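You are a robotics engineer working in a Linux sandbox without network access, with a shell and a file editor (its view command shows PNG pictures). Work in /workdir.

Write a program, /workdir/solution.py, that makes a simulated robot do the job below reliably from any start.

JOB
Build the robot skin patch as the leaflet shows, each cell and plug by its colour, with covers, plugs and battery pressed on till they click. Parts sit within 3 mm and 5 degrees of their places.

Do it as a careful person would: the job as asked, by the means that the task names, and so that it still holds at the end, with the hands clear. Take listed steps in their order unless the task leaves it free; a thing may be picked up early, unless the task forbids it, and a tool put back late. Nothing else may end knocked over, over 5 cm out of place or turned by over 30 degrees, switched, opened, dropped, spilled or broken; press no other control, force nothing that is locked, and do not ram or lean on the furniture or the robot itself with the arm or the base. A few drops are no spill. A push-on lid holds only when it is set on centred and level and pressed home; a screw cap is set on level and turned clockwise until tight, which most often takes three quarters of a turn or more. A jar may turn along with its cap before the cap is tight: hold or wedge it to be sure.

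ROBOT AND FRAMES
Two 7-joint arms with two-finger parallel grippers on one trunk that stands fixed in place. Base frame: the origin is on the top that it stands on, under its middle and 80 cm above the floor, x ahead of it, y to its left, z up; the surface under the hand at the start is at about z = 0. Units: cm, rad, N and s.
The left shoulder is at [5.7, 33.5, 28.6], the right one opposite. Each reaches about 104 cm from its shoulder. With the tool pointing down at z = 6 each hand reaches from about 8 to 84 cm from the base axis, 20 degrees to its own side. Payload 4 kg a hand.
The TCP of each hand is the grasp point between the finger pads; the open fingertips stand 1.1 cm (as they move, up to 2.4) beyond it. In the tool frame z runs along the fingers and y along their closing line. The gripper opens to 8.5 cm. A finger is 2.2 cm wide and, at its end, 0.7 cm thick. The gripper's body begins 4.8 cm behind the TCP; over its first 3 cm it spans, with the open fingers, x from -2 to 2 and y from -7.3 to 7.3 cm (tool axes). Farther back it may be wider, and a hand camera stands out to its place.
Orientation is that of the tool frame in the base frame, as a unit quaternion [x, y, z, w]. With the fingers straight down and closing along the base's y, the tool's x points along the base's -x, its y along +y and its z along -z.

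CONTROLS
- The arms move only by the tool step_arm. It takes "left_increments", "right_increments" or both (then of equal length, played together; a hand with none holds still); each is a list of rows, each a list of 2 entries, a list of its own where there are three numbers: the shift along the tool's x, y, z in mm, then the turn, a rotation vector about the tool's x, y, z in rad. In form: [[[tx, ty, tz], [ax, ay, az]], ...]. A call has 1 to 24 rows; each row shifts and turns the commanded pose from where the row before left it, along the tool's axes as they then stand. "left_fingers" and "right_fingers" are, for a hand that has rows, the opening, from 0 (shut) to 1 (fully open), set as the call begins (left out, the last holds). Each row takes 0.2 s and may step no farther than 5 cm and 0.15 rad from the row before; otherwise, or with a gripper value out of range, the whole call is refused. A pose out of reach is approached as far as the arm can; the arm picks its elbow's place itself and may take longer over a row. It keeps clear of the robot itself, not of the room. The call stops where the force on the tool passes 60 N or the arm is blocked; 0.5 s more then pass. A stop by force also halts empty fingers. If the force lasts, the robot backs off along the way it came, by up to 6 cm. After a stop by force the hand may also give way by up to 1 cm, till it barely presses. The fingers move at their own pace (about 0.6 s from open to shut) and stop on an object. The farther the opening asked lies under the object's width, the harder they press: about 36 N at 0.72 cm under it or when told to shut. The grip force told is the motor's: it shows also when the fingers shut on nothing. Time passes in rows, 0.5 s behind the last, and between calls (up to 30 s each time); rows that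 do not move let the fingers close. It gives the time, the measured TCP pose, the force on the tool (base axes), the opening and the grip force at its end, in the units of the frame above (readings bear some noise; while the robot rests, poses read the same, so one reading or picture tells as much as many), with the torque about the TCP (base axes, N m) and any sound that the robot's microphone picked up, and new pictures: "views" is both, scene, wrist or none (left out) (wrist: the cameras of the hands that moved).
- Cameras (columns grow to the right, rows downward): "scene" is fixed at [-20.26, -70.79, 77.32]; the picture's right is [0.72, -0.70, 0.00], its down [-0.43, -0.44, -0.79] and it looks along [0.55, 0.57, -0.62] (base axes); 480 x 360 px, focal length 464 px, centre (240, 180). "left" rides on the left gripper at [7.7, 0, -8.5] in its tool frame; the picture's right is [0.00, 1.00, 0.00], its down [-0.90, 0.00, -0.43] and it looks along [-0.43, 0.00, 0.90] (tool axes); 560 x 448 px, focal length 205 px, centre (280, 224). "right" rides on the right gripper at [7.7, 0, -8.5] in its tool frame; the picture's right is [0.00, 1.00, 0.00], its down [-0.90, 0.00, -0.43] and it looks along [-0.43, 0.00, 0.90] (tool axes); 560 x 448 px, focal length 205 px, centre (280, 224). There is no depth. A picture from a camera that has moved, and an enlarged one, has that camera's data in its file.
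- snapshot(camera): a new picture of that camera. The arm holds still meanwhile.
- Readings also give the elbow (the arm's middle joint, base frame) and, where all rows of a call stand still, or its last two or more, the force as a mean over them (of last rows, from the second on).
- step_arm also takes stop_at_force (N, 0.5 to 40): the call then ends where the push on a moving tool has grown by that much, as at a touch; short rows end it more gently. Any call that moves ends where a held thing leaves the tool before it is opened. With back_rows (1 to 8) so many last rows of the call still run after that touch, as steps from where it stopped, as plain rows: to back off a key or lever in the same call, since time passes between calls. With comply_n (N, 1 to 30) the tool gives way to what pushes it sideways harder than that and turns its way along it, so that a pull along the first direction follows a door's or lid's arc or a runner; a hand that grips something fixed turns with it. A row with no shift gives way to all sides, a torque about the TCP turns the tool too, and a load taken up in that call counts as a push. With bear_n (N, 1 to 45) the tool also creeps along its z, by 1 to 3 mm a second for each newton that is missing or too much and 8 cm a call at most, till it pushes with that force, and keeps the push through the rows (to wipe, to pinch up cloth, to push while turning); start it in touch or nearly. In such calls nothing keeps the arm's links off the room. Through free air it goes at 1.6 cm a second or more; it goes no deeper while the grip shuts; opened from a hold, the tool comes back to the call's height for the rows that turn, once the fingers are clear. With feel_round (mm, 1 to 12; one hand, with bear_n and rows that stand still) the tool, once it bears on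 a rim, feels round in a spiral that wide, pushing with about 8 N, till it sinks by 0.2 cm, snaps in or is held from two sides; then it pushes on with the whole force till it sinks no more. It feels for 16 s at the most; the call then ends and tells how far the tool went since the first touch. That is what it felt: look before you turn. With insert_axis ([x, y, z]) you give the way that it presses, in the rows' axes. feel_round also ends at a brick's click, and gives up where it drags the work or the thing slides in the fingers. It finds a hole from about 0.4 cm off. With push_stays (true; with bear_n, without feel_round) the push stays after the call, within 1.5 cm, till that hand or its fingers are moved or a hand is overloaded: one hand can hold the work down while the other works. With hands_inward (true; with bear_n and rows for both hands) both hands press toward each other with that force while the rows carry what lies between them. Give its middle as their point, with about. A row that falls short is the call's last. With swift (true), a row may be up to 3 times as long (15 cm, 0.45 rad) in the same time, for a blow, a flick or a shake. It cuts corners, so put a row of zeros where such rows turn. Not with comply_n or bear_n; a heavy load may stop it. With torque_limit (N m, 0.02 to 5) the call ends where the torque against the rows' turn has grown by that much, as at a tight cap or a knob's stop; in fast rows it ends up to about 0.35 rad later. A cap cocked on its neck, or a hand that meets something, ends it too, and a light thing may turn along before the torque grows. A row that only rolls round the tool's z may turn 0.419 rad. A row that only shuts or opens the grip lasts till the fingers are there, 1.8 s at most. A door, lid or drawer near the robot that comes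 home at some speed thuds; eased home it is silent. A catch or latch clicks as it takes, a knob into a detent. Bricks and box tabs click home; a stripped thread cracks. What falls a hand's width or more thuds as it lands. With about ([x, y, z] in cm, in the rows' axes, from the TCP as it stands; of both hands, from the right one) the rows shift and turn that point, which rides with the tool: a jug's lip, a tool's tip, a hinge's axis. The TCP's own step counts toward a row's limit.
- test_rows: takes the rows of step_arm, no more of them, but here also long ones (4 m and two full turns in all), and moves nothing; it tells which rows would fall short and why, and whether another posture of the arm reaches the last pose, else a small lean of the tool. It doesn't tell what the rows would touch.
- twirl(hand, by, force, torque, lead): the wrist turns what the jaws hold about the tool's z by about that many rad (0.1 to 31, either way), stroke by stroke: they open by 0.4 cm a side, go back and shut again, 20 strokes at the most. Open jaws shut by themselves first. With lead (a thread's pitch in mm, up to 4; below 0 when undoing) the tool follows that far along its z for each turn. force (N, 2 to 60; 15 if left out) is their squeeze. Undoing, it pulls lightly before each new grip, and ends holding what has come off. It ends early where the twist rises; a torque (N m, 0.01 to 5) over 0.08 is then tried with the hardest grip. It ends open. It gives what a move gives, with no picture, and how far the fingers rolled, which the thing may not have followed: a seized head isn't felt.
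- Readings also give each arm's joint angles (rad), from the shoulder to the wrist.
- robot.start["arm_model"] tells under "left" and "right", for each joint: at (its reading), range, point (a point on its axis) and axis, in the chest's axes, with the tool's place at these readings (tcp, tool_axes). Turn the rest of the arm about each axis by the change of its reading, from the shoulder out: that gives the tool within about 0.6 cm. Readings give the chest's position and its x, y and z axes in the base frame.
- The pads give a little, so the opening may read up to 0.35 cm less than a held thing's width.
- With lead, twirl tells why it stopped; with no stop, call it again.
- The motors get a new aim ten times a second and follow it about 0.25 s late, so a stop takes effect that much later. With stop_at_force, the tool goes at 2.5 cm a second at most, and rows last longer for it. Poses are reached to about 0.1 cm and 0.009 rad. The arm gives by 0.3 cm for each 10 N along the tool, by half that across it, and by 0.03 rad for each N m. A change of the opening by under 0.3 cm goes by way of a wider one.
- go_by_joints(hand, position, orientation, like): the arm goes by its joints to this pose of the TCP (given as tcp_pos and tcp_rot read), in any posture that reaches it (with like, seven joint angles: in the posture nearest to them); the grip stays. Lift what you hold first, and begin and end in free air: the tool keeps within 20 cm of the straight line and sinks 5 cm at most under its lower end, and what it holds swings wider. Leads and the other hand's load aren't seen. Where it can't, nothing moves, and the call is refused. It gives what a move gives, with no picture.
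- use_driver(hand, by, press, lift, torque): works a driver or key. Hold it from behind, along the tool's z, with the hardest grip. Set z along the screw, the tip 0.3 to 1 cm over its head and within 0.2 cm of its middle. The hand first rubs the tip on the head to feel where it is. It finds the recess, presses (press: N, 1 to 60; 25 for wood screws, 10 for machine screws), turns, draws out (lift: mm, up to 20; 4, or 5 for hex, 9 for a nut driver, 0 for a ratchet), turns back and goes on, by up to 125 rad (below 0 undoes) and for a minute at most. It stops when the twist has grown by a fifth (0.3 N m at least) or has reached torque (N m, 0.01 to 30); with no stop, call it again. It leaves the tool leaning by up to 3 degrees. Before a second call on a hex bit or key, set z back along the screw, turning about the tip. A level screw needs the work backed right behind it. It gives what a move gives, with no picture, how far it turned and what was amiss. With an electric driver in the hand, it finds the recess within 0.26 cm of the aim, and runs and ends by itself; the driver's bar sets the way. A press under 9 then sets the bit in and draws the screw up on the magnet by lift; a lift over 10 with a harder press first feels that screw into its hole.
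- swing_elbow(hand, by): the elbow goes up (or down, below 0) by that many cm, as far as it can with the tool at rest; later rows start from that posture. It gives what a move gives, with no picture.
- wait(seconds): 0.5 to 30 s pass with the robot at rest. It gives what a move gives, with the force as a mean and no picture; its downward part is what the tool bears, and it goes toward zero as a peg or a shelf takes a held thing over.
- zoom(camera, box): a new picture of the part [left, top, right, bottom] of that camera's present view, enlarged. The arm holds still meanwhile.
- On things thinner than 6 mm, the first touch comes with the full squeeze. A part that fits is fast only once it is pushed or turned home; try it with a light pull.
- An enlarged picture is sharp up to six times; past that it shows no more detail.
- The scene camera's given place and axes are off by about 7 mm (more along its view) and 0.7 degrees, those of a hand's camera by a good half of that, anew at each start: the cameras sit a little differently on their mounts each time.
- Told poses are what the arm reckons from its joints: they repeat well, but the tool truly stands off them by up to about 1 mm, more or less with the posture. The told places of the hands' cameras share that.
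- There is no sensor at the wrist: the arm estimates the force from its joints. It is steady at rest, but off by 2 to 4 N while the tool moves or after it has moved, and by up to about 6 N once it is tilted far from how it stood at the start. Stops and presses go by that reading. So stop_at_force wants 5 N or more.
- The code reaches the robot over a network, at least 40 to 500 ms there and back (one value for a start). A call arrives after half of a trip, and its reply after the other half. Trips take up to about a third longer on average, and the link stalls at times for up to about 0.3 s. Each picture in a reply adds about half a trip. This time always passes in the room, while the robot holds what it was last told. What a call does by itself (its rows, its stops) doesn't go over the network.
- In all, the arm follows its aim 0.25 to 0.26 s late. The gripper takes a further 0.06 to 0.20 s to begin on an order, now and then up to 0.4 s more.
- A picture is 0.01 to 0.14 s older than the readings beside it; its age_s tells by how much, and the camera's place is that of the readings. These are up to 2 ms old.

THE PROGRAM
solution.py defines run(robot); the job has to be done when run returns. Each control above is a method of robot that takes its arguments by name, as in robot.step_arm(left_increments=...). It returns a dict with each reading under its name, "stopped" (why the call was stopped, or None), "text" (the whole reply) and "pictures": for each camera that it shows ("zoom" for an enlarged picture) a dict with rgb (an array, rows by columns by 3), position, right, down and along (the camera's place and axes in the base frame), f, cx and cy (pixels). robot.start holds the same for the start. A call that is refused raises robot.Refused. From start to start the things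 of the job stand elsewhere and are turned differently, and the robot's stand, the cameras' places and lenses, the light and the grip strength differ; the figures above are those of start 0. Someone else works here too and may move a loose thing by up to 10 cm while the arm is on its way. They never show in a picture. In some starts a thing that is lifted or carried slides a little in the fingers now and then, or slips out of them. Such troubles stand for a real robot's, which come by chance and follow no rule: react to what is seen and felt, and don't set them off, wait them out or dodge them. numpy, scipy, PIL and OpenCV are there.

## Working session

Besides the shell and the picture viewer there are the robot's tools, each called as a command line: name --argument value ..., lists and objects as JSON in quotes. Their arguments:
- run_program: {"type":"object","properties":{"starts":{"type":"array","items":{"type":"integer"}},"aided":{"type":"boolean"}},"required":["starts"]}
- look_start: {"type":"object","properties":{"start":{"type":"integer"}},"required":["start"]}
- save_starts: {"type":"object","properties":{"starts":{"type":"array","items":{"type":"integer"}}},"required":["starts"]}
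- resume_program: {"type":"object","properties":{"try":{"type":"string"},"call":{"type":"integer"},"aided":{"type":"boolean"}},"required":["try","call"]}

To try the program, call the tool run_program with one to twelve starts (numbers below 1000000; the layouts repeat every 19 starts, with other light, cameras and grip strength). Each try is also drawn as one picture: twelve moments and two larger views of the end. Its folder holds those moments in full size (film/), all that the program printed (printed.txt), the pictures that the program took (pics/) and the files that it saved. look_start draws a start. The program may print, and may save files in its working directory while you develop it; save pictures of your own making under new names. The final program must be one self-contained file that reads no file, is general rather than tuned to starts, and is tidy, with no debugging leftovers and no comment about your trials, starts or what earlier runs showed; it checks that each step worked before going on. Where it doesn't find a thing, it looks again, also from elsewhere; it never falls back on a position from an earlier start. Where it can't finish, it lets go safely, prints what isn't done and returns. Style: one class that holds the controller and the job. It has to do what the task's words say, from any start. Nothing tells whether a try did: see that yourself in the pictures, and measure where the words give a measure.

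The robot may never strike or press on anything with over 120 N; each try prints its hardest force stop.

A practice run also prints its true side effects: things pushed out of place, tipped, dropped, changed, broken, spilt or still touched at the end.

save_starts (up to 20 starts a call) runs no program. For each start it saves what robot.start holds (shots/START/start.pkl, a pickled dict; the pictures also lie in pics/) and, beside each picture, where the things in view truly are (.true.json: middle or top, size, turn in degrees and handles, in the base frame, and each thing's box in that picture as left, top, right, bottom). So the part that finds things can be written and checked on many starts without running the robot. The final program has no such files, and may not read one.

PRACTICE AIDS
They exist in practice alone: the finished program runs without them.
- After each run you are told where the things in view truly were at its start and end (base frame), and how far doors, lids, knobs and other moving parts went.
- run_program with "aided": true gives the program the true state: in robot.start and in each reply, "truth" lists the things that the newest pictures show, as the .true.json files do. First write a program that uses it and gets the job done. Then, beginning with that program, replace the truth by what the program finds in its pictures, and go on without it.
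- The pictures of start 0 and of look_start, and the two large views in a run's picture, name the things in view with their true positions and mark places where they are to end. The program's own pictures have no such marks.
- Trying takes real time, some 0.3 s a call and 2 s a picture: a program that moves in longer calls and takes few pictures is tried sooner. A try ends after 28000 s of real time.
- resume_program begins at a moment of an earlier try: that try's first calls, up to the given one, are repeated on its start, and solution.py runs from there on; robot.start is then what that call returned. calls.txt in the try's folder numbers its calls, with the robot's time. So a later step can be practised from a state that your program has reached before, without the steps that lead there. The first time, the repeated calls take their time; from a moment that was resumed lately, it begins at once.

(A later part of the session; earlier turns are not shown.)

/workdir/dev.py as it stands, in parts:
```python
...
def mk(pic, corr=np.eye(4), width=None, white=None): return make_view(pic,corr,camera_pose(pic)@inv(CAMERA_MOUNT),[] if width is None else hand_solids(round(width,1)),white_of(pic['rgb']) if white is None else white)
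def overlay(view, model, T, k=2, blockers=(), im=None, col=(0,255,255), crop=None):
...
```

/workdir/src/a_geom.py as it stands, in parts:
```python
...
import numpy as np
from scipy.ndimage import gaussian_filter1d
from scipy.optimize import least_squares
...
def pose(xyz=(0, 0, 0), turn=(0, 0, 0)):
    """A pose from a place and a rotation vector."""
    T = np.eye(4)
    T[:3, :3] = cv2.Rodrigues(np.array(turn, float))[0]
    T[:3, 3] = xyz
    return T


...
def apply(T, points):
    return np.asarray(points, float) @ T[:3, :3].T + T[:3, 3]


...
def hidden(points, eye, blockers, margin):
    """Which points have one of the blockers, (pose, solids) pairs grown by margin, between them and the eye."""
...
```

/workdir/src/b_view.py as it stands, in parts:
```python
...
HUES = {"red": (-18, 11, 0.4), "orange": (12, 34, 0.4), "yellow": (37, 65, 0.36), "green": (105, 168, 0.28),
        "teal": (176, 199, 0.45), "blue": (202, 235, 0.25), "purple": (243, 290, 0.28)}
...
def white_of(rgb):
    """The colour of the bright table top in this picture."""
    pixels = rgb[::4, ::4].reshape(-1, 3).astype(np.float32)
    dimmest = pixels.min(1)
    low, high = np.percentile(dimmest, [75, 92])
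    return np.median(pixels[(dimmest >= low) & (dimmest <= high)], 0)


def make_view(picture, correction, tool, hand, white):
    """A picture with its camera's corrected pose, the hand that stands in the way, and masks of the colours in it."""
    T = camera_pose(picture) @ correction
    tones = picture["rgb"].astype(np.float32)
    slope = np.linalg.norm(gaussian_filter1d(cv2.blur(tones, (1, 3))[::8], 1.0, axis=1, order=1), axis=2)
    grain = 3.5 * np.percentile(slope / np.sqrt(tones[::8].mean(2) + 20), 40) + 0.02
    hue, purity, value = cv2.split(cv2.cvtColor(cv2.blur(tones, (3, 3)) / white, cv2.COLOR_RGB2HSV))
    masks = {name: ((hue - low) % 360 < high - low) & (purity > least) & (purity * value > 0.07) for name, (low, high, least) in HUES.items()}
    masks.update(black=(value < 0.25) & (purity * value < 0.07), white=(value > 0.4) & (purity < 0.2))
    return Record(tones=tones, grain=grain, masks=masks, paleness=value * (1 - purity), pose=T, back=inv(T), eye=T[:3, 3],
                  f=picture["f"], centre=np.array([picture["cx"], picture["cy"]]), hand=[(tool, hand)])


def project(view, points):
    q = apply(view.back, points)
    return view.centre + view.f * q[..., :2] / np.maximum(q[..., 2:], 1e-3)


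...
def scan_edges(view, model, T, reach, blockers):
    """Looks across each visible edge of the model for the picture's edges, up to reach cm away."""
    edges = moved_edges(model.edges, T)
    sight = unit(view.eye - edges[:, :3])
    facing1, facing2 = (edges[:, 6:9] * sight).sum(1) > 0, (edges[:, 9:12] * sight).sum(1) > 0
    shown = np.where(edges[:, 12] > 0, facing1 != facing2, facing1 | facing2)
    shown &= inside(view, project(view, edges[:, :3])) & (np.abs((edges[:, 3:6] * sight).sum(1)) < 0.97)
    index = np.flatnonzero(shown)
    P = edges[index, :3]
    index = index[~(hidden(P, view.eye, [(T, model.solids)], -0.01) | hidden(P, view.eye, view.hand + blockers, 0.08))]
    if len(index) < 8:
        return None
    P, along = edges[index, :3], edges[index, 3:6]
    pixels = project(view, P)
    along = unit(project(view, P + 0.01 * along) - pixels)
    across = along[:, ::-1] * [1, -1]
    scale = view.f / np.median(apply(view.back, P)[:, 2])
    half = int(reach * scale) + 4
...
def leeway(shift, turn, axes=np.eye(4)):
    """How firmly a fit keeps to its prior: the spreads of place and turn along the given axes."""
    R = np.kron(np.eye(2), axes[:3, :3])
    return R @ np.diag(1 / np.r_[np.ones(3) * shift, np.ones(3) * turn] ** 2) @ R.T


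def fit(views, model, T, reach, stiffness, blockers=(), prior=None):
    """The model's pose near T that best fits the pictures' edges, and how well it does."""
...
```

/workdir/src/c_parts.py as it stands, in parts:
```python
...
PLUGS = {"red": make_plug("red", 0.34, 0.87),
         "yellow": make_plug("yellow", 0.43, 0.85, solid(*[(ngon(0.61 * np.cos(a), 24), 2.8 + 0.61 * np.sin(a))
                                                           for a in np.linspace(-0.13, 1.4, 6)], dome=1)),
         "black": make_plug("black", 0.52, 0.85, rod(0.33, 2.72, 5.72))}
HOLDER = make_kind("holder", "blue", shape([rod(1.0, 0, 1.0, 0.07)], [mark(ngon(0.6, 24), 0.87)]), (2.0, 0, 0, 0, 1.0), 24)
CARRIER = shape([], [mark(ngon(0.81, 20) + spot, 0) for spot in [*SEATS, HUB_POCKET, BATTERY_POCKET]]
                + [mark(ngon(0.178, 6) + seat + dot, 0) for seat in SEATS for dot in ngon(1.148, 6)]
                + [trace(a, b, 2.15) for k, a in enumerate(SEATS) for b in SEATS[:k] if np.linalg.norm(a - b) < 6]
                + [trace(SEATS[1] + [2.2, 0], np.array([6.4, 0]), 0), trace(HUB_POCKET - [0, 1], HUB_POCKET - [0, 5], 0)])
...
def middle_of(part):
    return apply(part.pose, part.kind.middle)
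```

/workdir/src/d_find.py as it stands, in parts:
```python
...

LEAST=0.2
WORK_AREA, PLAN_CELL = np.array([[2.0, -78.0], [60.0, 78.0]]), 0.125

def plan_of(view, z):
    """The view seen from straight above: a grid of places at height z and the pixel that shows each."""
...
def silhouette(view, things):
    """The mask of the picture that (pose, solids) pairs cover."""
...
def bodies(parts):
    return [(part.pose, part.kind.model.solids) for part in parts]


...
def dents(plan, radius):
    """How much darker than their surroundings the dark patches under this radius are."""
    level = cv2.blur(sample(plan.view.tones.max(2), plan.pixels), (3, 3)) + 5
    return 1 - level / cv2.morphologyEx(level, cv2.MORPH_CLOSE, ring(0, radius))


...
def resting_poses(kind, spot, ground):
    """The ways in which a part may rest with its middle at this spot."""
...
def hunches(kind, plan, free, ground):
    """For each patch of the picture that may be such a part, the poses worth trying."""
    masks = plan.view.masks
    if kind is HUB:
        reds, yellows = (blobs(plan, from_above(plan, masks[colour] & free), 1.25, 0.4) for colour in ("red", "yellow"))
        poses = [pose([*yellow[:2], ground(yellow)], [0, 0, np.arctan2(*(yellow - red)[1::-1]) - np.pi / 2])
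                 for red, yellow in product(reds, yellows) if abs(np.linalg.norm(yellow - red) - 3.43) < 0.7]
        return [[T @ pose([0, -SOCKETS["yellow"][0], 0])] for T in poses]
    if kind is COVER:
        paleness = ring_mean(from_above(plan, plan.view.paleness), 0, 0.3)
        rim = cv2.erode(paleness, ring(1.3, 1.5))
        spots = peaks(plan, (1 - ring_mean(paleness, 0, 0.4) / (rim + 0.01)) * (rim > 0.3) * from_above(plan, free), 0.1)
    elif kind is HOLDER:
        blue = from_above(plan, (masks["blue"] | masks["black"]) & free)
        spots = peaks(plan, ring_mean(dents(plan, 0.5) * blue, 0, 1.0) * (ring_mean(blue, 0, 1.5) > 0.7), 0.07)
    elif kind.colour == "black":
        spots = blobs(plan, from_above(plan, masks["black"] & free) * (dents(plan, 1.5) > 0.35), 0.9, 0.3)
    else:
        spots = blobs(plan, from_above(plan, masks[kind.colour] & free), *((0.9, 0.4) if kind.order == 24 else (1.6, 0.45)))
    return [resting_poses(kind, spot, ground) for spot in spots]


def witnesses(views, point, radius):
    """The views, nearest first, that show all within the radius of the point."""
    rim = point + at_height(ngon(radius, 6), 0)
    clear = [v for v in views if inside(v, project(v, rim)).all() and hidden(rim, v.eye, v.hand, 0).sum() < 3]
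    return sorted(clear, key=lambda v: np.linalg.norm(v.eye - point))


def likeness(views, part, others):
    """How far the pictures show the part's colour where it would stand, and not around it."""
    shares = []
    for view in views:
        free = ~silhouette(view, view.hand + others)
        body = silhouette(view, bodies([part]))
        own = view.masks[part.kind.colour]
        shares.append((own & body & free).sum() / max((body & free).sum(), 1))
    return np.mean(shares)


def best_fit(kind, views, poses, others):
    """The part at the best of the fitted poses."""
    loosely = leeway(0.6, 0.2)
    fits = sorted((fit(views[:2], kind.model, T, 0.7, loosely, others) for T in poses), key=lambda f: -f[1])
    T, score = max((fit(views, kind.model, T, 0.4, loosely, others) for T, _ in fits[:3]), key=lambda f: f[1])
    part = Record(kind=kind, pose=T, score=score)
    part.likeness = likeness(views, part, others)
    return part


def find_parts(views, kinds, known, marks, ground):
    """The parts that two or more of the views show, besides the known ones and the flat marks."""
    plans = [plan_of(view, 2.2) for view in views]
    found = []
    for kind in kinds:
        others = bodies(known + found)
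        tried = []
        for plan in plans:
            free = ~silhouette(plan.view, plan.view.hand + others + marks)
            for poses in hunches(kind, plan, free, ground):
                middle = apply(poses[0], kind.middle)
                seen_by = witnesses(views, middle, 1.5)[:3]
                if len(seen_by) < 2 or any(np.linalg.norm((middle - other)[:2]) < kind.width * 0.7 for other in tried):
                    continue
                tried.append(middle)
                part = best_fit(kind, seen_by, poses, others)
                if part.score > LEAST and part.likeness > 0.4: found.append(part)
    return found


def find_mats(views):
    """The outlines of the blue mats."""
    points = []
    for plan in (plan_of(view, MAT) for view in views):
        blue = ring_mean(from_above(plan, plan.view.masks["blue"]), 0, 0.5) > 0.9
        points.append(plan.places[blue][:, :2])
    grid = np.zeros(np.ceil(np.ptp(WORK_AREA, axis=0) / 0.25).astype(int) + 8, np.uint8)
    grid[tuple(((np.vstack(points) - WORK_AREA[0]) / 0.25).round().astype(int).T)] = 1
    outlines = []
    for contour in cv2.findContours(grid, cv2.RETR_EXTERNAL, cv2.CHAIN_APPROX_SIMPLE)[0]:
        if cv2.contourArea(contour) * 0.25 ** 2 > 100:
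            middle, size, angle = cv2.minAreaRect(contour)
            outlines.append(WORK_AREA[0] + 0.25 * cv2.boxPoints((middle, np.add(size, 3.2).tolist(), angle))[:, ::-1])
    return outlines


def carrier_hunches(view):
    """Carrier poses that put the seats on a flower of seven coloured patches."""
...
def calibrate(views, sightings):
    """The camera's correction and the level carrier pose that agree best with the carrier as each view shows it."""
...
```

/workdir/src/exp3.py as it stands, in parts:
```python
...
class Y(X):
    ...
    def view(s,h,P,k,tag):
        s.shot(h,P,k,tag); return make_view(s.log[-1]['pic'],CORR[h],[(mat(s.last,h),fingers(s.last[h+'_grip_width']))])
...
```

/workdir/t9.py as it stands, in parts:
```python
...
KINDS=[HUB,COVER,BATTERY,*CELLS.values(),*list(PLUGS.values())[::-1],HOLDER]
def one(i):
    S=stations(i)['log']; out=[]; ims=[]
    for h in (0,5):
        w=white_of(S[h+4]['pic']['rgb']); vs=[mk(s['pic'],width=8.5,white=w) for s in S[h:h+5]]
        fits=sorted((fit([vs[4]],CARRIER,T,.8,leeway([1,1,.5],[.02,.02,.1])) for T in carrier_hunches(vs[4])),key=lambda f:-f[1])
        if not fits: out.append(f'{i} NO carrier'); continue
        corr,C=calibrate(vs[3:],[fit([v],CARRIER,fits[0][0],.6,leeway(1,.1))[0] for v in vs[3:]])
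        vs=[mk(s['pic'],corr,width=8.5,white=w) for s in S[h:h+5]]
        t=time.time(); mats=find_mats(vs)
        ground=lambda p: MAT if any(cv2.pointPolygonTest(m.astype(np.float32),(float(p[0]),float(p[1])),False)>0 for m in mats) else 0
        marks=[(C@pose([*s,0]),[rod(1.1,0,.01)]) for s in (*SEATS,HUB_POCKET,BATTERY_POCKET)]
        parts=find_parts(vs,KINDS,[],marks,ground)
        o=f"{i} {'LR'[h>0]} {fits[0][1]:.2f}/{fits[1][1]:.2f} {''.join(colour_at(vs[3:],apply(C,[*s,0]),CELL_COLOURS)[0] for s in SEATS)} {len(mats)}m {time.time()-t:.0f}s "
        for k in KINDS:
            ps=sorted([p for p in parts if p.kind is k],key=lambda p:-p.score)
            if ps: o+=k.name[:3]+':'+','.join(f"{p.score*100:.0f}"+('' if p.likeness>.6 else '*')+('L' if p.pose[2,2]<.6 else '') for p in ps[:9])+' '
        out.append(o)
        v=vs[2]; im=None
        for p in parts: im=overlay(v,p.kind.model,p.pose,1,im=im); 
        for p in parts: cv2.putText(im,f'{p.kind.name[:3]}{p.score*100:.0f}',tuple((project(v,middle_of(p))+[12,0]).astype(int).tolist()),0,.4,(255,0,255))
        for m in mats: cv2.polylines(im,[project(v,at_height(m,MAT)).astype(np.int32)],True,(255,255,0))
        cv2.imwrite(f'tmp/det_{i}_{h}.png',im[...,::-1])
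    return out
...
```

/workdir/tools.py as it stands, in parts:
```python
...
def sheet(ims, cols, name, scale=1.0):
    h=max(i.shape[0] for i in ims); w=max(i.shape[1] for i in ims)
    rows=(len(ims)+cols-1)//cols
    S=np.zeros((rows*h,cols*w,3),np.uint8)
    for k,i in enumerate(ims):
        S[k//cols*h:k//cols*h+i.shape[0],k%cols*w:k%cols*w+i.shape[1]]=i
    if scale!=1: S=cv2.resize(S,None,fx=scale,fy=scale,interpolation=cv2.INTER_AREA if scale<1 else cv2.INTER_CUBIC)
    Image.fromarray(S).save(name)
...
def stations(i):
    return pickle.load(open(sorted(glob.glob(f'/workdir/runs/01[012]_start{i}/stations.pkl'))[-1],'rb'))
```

View /workdir/tmp/a.png

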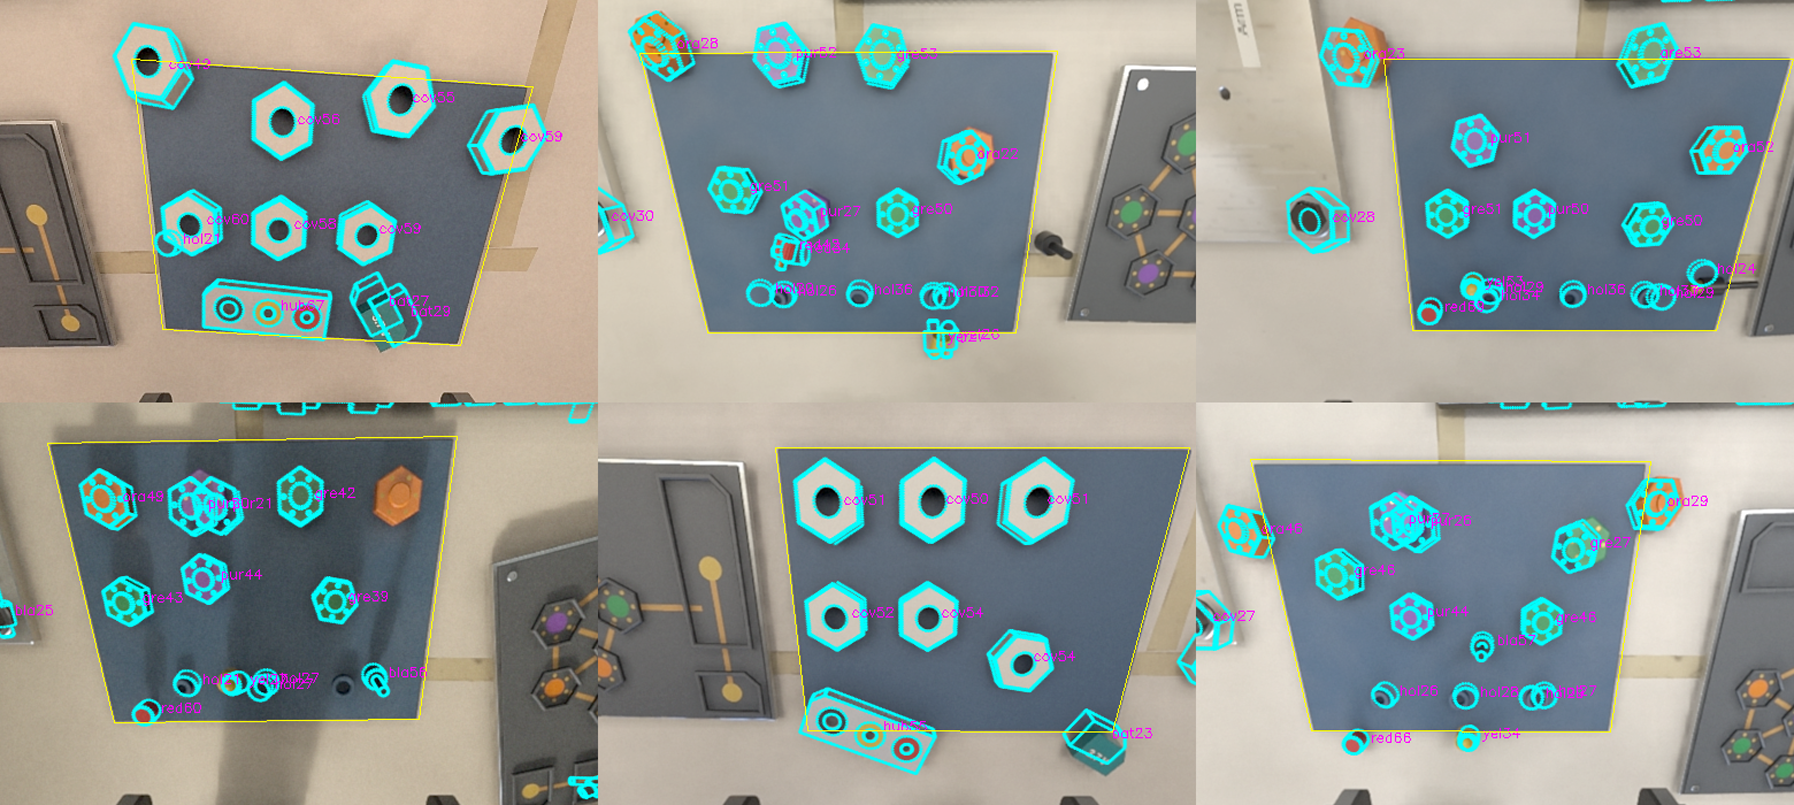

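```bash
cd /workdir; python - <<'EOF'
s=open('src/a_geom.py').read()
s=s.replace("from scipy.ndimage import gaussian_filter1d","from scipy.ndimage import binary_fill_holes, gaussian_filter1d")
open('src/a_geom.py','w').write(s)
s=open('src/b_view.py').read()
s=s.replace('''hand=[(tool, hand)])
''','''hand=[(tool, hand)], cut_out=False)


def cut_out(view, colours):
    """The view with nothing in it but the outlines of these colours."""
    mask = binary_fill_holes(np.any([view.masks[colour] for colour in colours], 0))
    return Record(**{**vars(view), "tones": np.float32(100) * np.dstack([mask] * 3), "grain": 1.0, "cut_out": True})
''')
s=s.replace("np.where(edges[:, 12] > 0, facing1","np.where((edges[:, 12] > 0) | view.cut_out, facing1")
s=s.replace('''    index = index[~(hidden(P, view.eye, [(T, model.solids)], -0.01) | hidden''','''    behind = P - 8 * view.cut_out * sight[index]
    index = index[~(hidden(behind, view.eye, [(T, model.solids)], -0.01) | hidden''')
s=s.replace("black=(value < 0.25) & (purity * value < 0.07)","black=(value < 0.3) & (purity * value < 0.07)")
open('src/b_view.py','w').write(s)
s=open('src/d_find.py').read()
old=s[s.index("def best_fit"):s.index("def find_mats")]
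new='''def best_fit(kind, views, poses, others):
    """The part at the best of these poses, once each is fitted: first to the outline of its colour, then to all edges."""
    loosely = leeway([1, 1, 0.5], 0.2)
    rough = views[:2]
    if kind.colour in HUES and kind is not HOLDER or kind.colour == "black":
        rough = [cut_out(view, {kind.colour, *(["yellow"] if kind in PLUGS.values() else [])}) for view in rough]
    fits = sorted((fit(rough, kind.model, T, 1.0, loosely, others) for T in poses), key=lambda f: -f[1])
    T, score = max((fit(views, kind.model, T, 0.35, loosely, others) for T, _ in fits[:4]), key=lambda f: f[1])
    part = Record(kind=kind, pose=T, score=score)
    part.likeness = likeness(views, part, others)
    return part


def find_parts(views, kinds, known, marks, ground):
    """The parts that two or more of the views show, besides the known ones and the flat marks."""
    plans = [plan_of(view, 2.2) for view in views]
    found = []
    for kind in kinds:
        others = bodies(known + found)
        seeds = [(apply(poses[0], kind.middle), plan.view, poses) for plan in plans
                 for poses in hunches(kind, plan, ~silhouette(plan.view, plan.view.hand + others + marks), ground)]
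        seeds = [(np.linalg.norm(view.eye - middle), middle, poses) for middle, view, poses in seeds if witnesses([view], middle, 2.0)]
        tried = []
        for _, middle, poses in sorted(seeds, key=lambda seed: seed[0]):
            seen_by = witnesses(views, middle, 1.5)[:3]
            near = lambda other, distance: np.linalg.norm((middle - other)[:2]) < distance
            if len(seen_by) > 1 and not any(near(other, 0.7) for other in tried) and not any(
                    near(middle_of(part), (part.kind.width + kind.width) * 0.4) for part in found):
                tried.append(middle)
                part = best_fit(kind, seen_by, poses, others)
                if part.score > LEAST and part.likeness > 0.4: found.append(part)
    return found


'''
s=s.replace(old,new)
open('src/d_find.py','w').write(s)
EOF
time OMP_NUM_THREADS=1 OPENBLAS_NUM_THREADS=1 python t9.py $(seq 0 18) | cut -c1-220
```

```text
0 L 0.79/0.67 pgoggpo 2m 6s cov:28 gre:47,46,45 ora:45,45 pur:49,44 bla:56,21*L,20L yel:52 red:65 hol:48,28,27 
0 R 0.80/0.68 pgoggpo 2m 5s hub:67 cov:60,59,59,58,56,55,49 bat:66 
1 L 0.79/0.67 pgoggpo 2m 13s cov:29 gre:48,46,46 ora:46,45 pur:48,45 bla:56,26L,24*,21*L,21*L,20*L,20*L,20L yel:54 red:69 hol:47,35,30 
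1 R 0.79/0.74 pgoggpo 2m 7s hub:63 cov:60,58,56,55,52,51,50 bat:62 bla:27L,27L,22L,22L 
2 L 0.81/0.69 pgoggpo 1m 17s cov:29 gre:53,52,49 ora:56,55 pur:50,48 bla:60,38*,36L,34*L,33*L,33*L,30L,30*L,29*L yel:53 red:66 hol:46,36,30 
2 R 0.71/0.60 pgoggpo 2m 13s hub:58 cov:54,54,52,51,51,51,45 bat:56 bla:30L,29L,28L,27L,27L,26*L,26L,25*L,25* hol:23 
3 L 0.77/0.69 pgoggpo 1m 7s gre:49,49,48 ora:48,47 pur:51,46 bla:65*,27*L,27*L,25*L,24,23L,23L,22L,22 yel:58 red:67 hol:48,38,29 
3 R 0.85/0.78 pgoggpo 2m 10s hub:65 cov:63,59,59,59,57,55,55 bat:66 gre:57 ora:53 bla:68,34*L,32*,32*L,25L,23L hol:45,20 
4 L 0.83/0.70 pgoggpo 1m 9s cov:31,27 gre:53,51,50 ora:52,51 pur:51,50 bla:29L,25L,22L,22L,21*L yel:51 red:69 hol:39,34,33,33* 
4 R 0.87/0.74 pgoggpo 2m 6s hub:71 cov:64,63,62,59,58,57,57 bat:81 bla:28L,23L,23L hol:53,37*,25 
5 L 0.78/0.67 pgoggpo 1m 10s cov:30,30 gre:51,49,48 ora:51,47 pur:50,46 bla:58*,29L,28L,28L,28L,28L,27L,27L,27L yel:49 red:69 hol:36,34,29 
5 R 0.80/0.68 pgoggpo 2m 7s hub:59 cov:57,54,54,54,53,53,49 bat:68 ora:53 bla:28L,27L,20L,20L 
6 L 0.78/0.67 pgoggpo 2m 10s cov:29 gre:49,47,46 ora:53,52 pur:48,47 bla:60*,27L,25L,25L,24L,23L,21L yel:53 red:62 hol:36,34,28 
6 R 0.74/0.63 pgoggpo 2m 7s hub:60 cov:55,54,52,51,50,50,50 bat:61 bla:29L,22L,21L,21L,20*L 
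7 L 0.76/0.64 pgoggpo 2m 8s cov:27 gre:50,50,46 ora:50,50 pur:53,48 bla:58*,27L,27L,27L,26L,26L,26L,26L,25L yel:52 red:69 hol:47,33,29 
7 R 0.82/0.70 pgoggpo 2m 6s hub:67 cov:61,59,59,57,57,55,52 bat:66 bla:31L,29L,21*L hol:20 
8 L 0.82/0.71 pgoggpo 2m 9s cov:27 gre:52,52,52 ora:54,53 pur:50,49 bla:63,26L,25L,21L,20L,20L yel:53L red:72 hol:42,37,31 
8 R 0.81/0.70 pgoggpo 2m 6s hub:54 cov:56,52,51,50,50,49,49 bat:63 bla:29L,27L,23L,22L hol:21 
9 L 0.72/0.61 pgoggpo 2m 19s gre:43,42,39 ora:49,45 pur:46,44 bla:52,29L,27L,27L,27L,26L,26L,26L,26*L yel:44 red:60 hol:38,28,26 
9 R 0.75/0.64 pgoggpo 2m 15s hub:60 cov:56,55,53,53,51,51,42 bat:46 bla:31*L,30*,29*,27*L,27*L,27L,26*L,26*L,26* 
10 L 0.68/0.62 pgoggpo 1m 10s cov:22 gre:46,44,44 ora:47,43 pur:49,43 bla:65*,26L,24L,23L,22L,22L,22L,22L,22L yel:50 red:67 hol:42,39,34 
10 R 0.71/0.65 pgoggpo 2m 10s hub:52 cov:58,55,54,53,53,52,50 bat:60 ora:44 bla:63,23*L,23L,23L,23,21L,21L,21L hol:42 
11 L 0.81/0.70 pgoggpo 1m 5s cov:28,25 gre:51,51,48 ora:50,46 pur:48,47 bla:62,21L yel:57 red:70 hol:47,44,35 
11 R 0.85/0.73 pgoggpo 2m 6s hub:75 cov:67,67,63,62,60,59,58 bat:77 bla:67,28*,28*,27*L,26,25L hol:21 
12 L 0.84/0.71 pgoggpo 2m 5s cov:31 gre:53,51,50 ora:50,49 pur:53,52 bla:59* yel:50L,49L red:52L hol:38,36,36 
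12 R 0.81/0.68 pgoggpo 2m 4s hub:64 cov:58,57,56,53,51,50,45 bat:66 
13 L 0.85/0.74 pgoggpo 1m 5s cov:33,32 gre:51,51,51 ora:55,54 pur:51,50 bla:63,26L,25L,24L yel:59 red:73 hol:48,42,34 
13 R 0.81/0.71 pgoggpo 2m 6s hub:55 cov:54,54,53,52,51,51,50 bat:43 bla:57,28*,21* hol:26 
14 L 0.80/0.68 pgoggpo 1m 7s cov:32,26 gre:51,50,48 ora:52,51 pur:48,48 bla:62,28*,28*,26*,26*,23*,23L yel:52 red:67 hol:45,33,28 
14 R 0.83/0.70 pgoggpo 2m 8s hub:70 cov:60,58,57,56,56,55,55 bat:69 ora:54 bla:65,28L,22L hol:47 
15 L 0.83/0.72 pgoggpo 1m 7s cov:29 gre:50,49,49 ora:52,45 pur:47,46 bla:63,26L,24L,21L yel:58 red:61 hol:42,38,32 
15 R 0.87/0.75 pgoggpo 2m 7s hub:70 cov:62,61,59,59,58,57,52 bat:78 hol:23,20 
16 L 0.78/0.67 pgoggpo 1m 12s cov:24 gre:51,48,48 ora:51,46 pur:49,46 bla:60*,33L,28L,25L,24,24L,24L,24L,23* yel:57L red:65 hol:42,31,26 
16 R 0.79/0.67 pgoggpo 2m 9s hub:62 cov:62,59,59,58,56,55,55,23 bat:67 bla:26,26L,26L,25L,24L,21L 
17 L 0.75/0.63 pgoggpo 2m 7s cov:24 gre:47,45,44 ora:50,44 pur:48,44 bla:59*,27L,25L,23L yel:50 red:67 hol:30,26 
17 R 0.85/0.72 pgoggpo 2m 5s hub:67 cov:60,58,58,57,55,55,53 bat:71 bla:29*L,27L,25*L hol:27 
18 L 0.86/0.74 pgoggpo 2m 4s cov:31 gre:59,55,54 ora:63,53 pur:58,54 bla:70,21L yel:59 red:68 hol:53,31,23,21,21 
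18 R 0.84/0.74 pgoggpo 1m 5s hub:68 cov:61,60,58,58,57,57,55,22 bat:74 hol:29 
real	3m0.489s
user	5m25.209s
sys	0m0.447s
```

```bash
cd /workdir; cat > t10.py <<'EOF'
from dev import *
S=stations(4)['log']; w=white_of(S[4]['pic']['rgb']); vs=[mk(s['pic'],width=8.5,white=w) for s in S[:5]]
fits=sorted((fit([vs[4]],CARRIER,T,.8,leeway([1,1,.5],[.02,.02,.1])) for T in carrier_hunches(vs[4])),key=lambda f:-f[1])
corr,C=calibrate(vs[3:],[fit([v],CARRIER,fits[0][0],.6,leeway(1,.1))[0] for v in vs[3:]])
vs=[mk(s['pic'],corr,width=8.5,white=w) for s in S[:5]]
k=PLUGS['black']; P=np.array([25.3,9.5,1.4]); ims=[]
for v in vs[2:]:
    plan=plan_of(v,2.2); print([np.round(apply(p[0],k.middle),1) for p in hunches(k,plan,~silhouette(v,v.hand),lambda p:.6) if np.linalg.norm(apply(p[0],k.middle)-P)<5])
p=best_fit(k,witnesses(vs,P,1.5)[:3],resting_poses(k,P,lambda p:.6),[]); print(p.score,p.likeness,middle_of(p),p.pose[:3,2])
for v in vs[2:]:
    c=project(v,P); cut=lambda im,s=1: cv2.getRectSubPix(im,(400,300),(c[0]*4,c[1]*4))
    up=lambda im: cv2.resize(im.astype(np.uint8),None,fx=4,fy=4,interpolation=0)
    ims+=[cut(up(v.tones)),cut(up(cut_out(v,['black','yellow']).tones*2)),cut(overlay(v,k.model,p.pose,4))]
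sheet(ims,3,'tmp/a.png')
EOF
python t10.py
```

```text
[array([25.8, 10. ,  2.4])]
[array([25.7,  9.5,  2.4])]
[array([25.7,  9.2,  2.4])]
0.6152688063590798 0.2323618912655311 [25.19560241  9.54245686  1.44220708] [ 0.0494821  -0.99877222  0.00236193]
```

View /workdir/tmp/a.png

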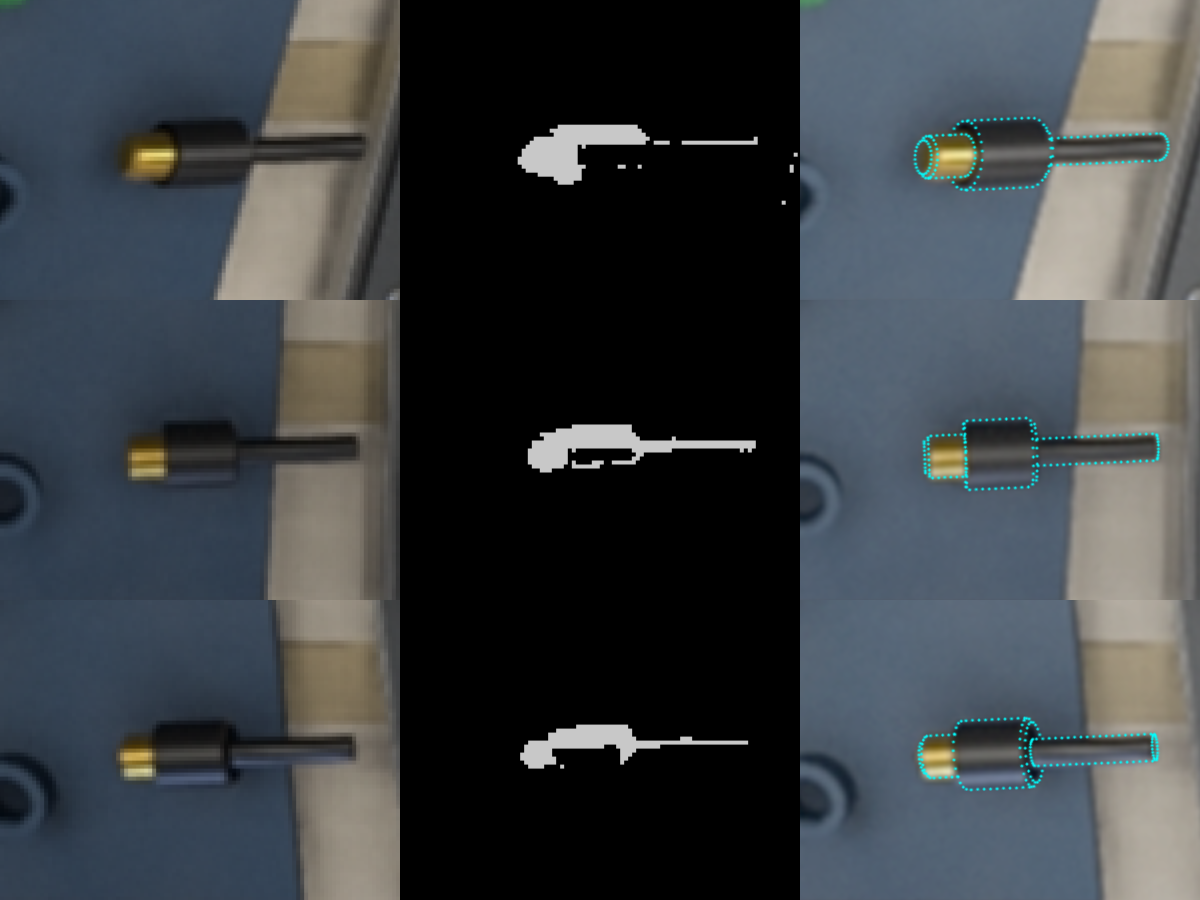

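```bash
cd /workdir; python - <<'EOF'
s=open('src/b_view.py').read()
s=s.replace("black=(value < 0.3) & (purity * value < 0.07)","black=(value < 0.45) & (purity * value < 0.085)")
open('src/b_view.py','w').write(s)
s=open('src/d_find.py').read()
old=s[s.index("def likeness"):s.index("def find_mats")]
new='''def likeness(views, part, others):
    """The share of the part's outline that the pictures fill with its colour."""
    bodies_seen = [silhouette(view, bodies([part])) & ~silhouette(view, view.hand + others) for view in views]
    return np.mean([(view.masks[part.kind.colour] & body).sum() / max(body.sum(), 1) for view, body in zip(views, bodies_seen)])


def best_fit(kind, views, poses, others):
    """The part at the best of these poses, once each is fitted: first to the outline of its colour, then to all edges."""
    loosely = leeway([1, 1, 0.5], 0.2)
    stages = [views[:2]] if kind.colour in ("white", "black", "blue") else []
    if kind.colour not in ("white", "blue"):
        stages.append([cut_out(view, [kind.colour] + ["yellow"] * (kind in PLUGS.values())) for view in views[:2]])
    rough = [T for stage in stages
             for T, _ in sorted((fit(stage, kind.model, T, 1.0, loosely, others) for T in poses), key=lambda f: -f[1])[:4]]
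    T, score = max((fit(views, kind.model, T, 0.35, loosely, others) for T in rough), key=lambda f: f[1])
    return Record(kind=kind, pose=T, score=score)


def distance_to(part, point):
    return np.linalg.norm((middle_of(part) - point)[:2])


def find_parts(views, wanted, known, marks, ground):
    """Parts that two or more of the views show, besides the known ones and the flat marks; wanted lists their kinds and numbers."""
    plans = [plan_of(view, 2.2) for view in views]
    found = []
    for kind, count in wanted:
        others = bodies(known + found)
        seeds = [(rank, apply(poses[0], kind.middle), plan.view, poses) for plan in plans
                 for rank, poses in enumerate(hunches(kind, plan, ~silhouette(plan.view, plan.view.hand + others + marks), ground))]
        tried, parts = [], []
        for _, middle, view, poses in sorted(seeds, key=lambda seed: seed[0]):
            seen_by = witnesses(views, middle, 1.5)[:3]
            if (len(seen_by) < 2 or not witnesses([view], middle, 2.0) or any(np.linalg.norm(middle - other) < 0.7 for other in tried)
                    or any(distance_to(part, middle) < 0.8 * kind.width for part in parts)):
                continue
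            tried.append(middle)
            part = best_fit(kind, seen_by, poses, others)
            if (part.score > (0.25 if kind is HOLDER else 0.34) and likeness(seen_by, part, others) > 0.35 and -0.5 < middle_of(part)[2] < 6
                    and all(distance_to(other, middle_of(part)) > 0.8 * kind.width for other in parts)):
                parts.append(part)
            if sum(part.score > 0.44 for part in parts) >= count:
                break
        found += sorted(parts, key=lambda part: -part.score)[:count]
    return found


'''
s=s.replace(old,new).replace("LEAST=0.2\n","").replace("(dents(plan, 1.5) > 0.35)","(dents(plan, 1.5) > 0.3)")
open('src/d_find.py','w').write(s)
s=open('t9.py').read()
s=s.replace("find_parts(vs,KINDS,","find_parts(vs,list(zip(KINDS,[1,7,1,3,2,2,1,1,1,3])),").replace("+('' if p.likeness>.6 else '*')","")
open('t9.py','w').write(s)
EOF
time OMP_NUM_THREADS=1 OPENBLAS_NUM_THREADS=1 python t9.py 2 4 9 12 13 16 | cut -c1-220
```

```text
2 L 0.81/0.69 pgoggpo 1m 7s gre:53,52,49 ora:56,55 pur:50,48 bla:61 yel:54 red:66 hol:42,30,29 
2 R 0.71/0.60 pgoggpo 2m 40s hub:58 cov:54,54,52,51,51,48,45 bat:56 bla:35L 
4 L 0.83/0.70 pgoggpo 1m 8s gre:53,51,50 ora:52,52 pur:51,50 bla:62L yel:53 red:70 hol:45,34,27 
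4 R 0.87/0.74 pgoggpo 2m 7s hub:71 cov:64,63,62,60,59,58,57 bat:81 bla:68L hol:38,25 
9 L 0.72/0.61 pgoggpo 2m 7s gre:43,42,39 ora:49,45 pur:46,44 bla:56 yel:44 red:60 hol:37,26 
9 R 0.75/0.64 pgoggpo 2m 38s hub:60 cov:56,55,53,53,51,51,42 bat:46 
12 L 0.84/0.71 pgoggpo 2m 6s gre:53,51,50 ora:50,49 pur:53,52 bla:59 yel:50L red:52L hol:37,29,29 
12 R 0.81/0.68 pgoggpo 2m 23s hub:64 cov:58,57,56,53,50,50,45 bat:66 bla:36L 
13 L 0.85/0.74 pgoggpo 1m 6s gre:51,51,51 ora:55,54 pur:51,50 bla:63 yel:59 red:73 hol:35,30,28 
13 R 0.81/0.71 pgoggpo 2m 6s hub:55 cov:54,54,53,52,51,50,47 bat:67 bla:57 hol:26 
16 L 0.78/0.67 pgoggpo 1m 9s gre:51,48,48 ora:51,46 pur:49,46 bla:60 yel:57L red:65 hol:40,31 
16 R 0.79/0.67 pgoggpo 2m 36s hub:62 cov:62,59,59,58,56,56,55 bat:52 bla:42L 
real	1m59.571s
user	3m15.559s
sys	0m0.287s
```

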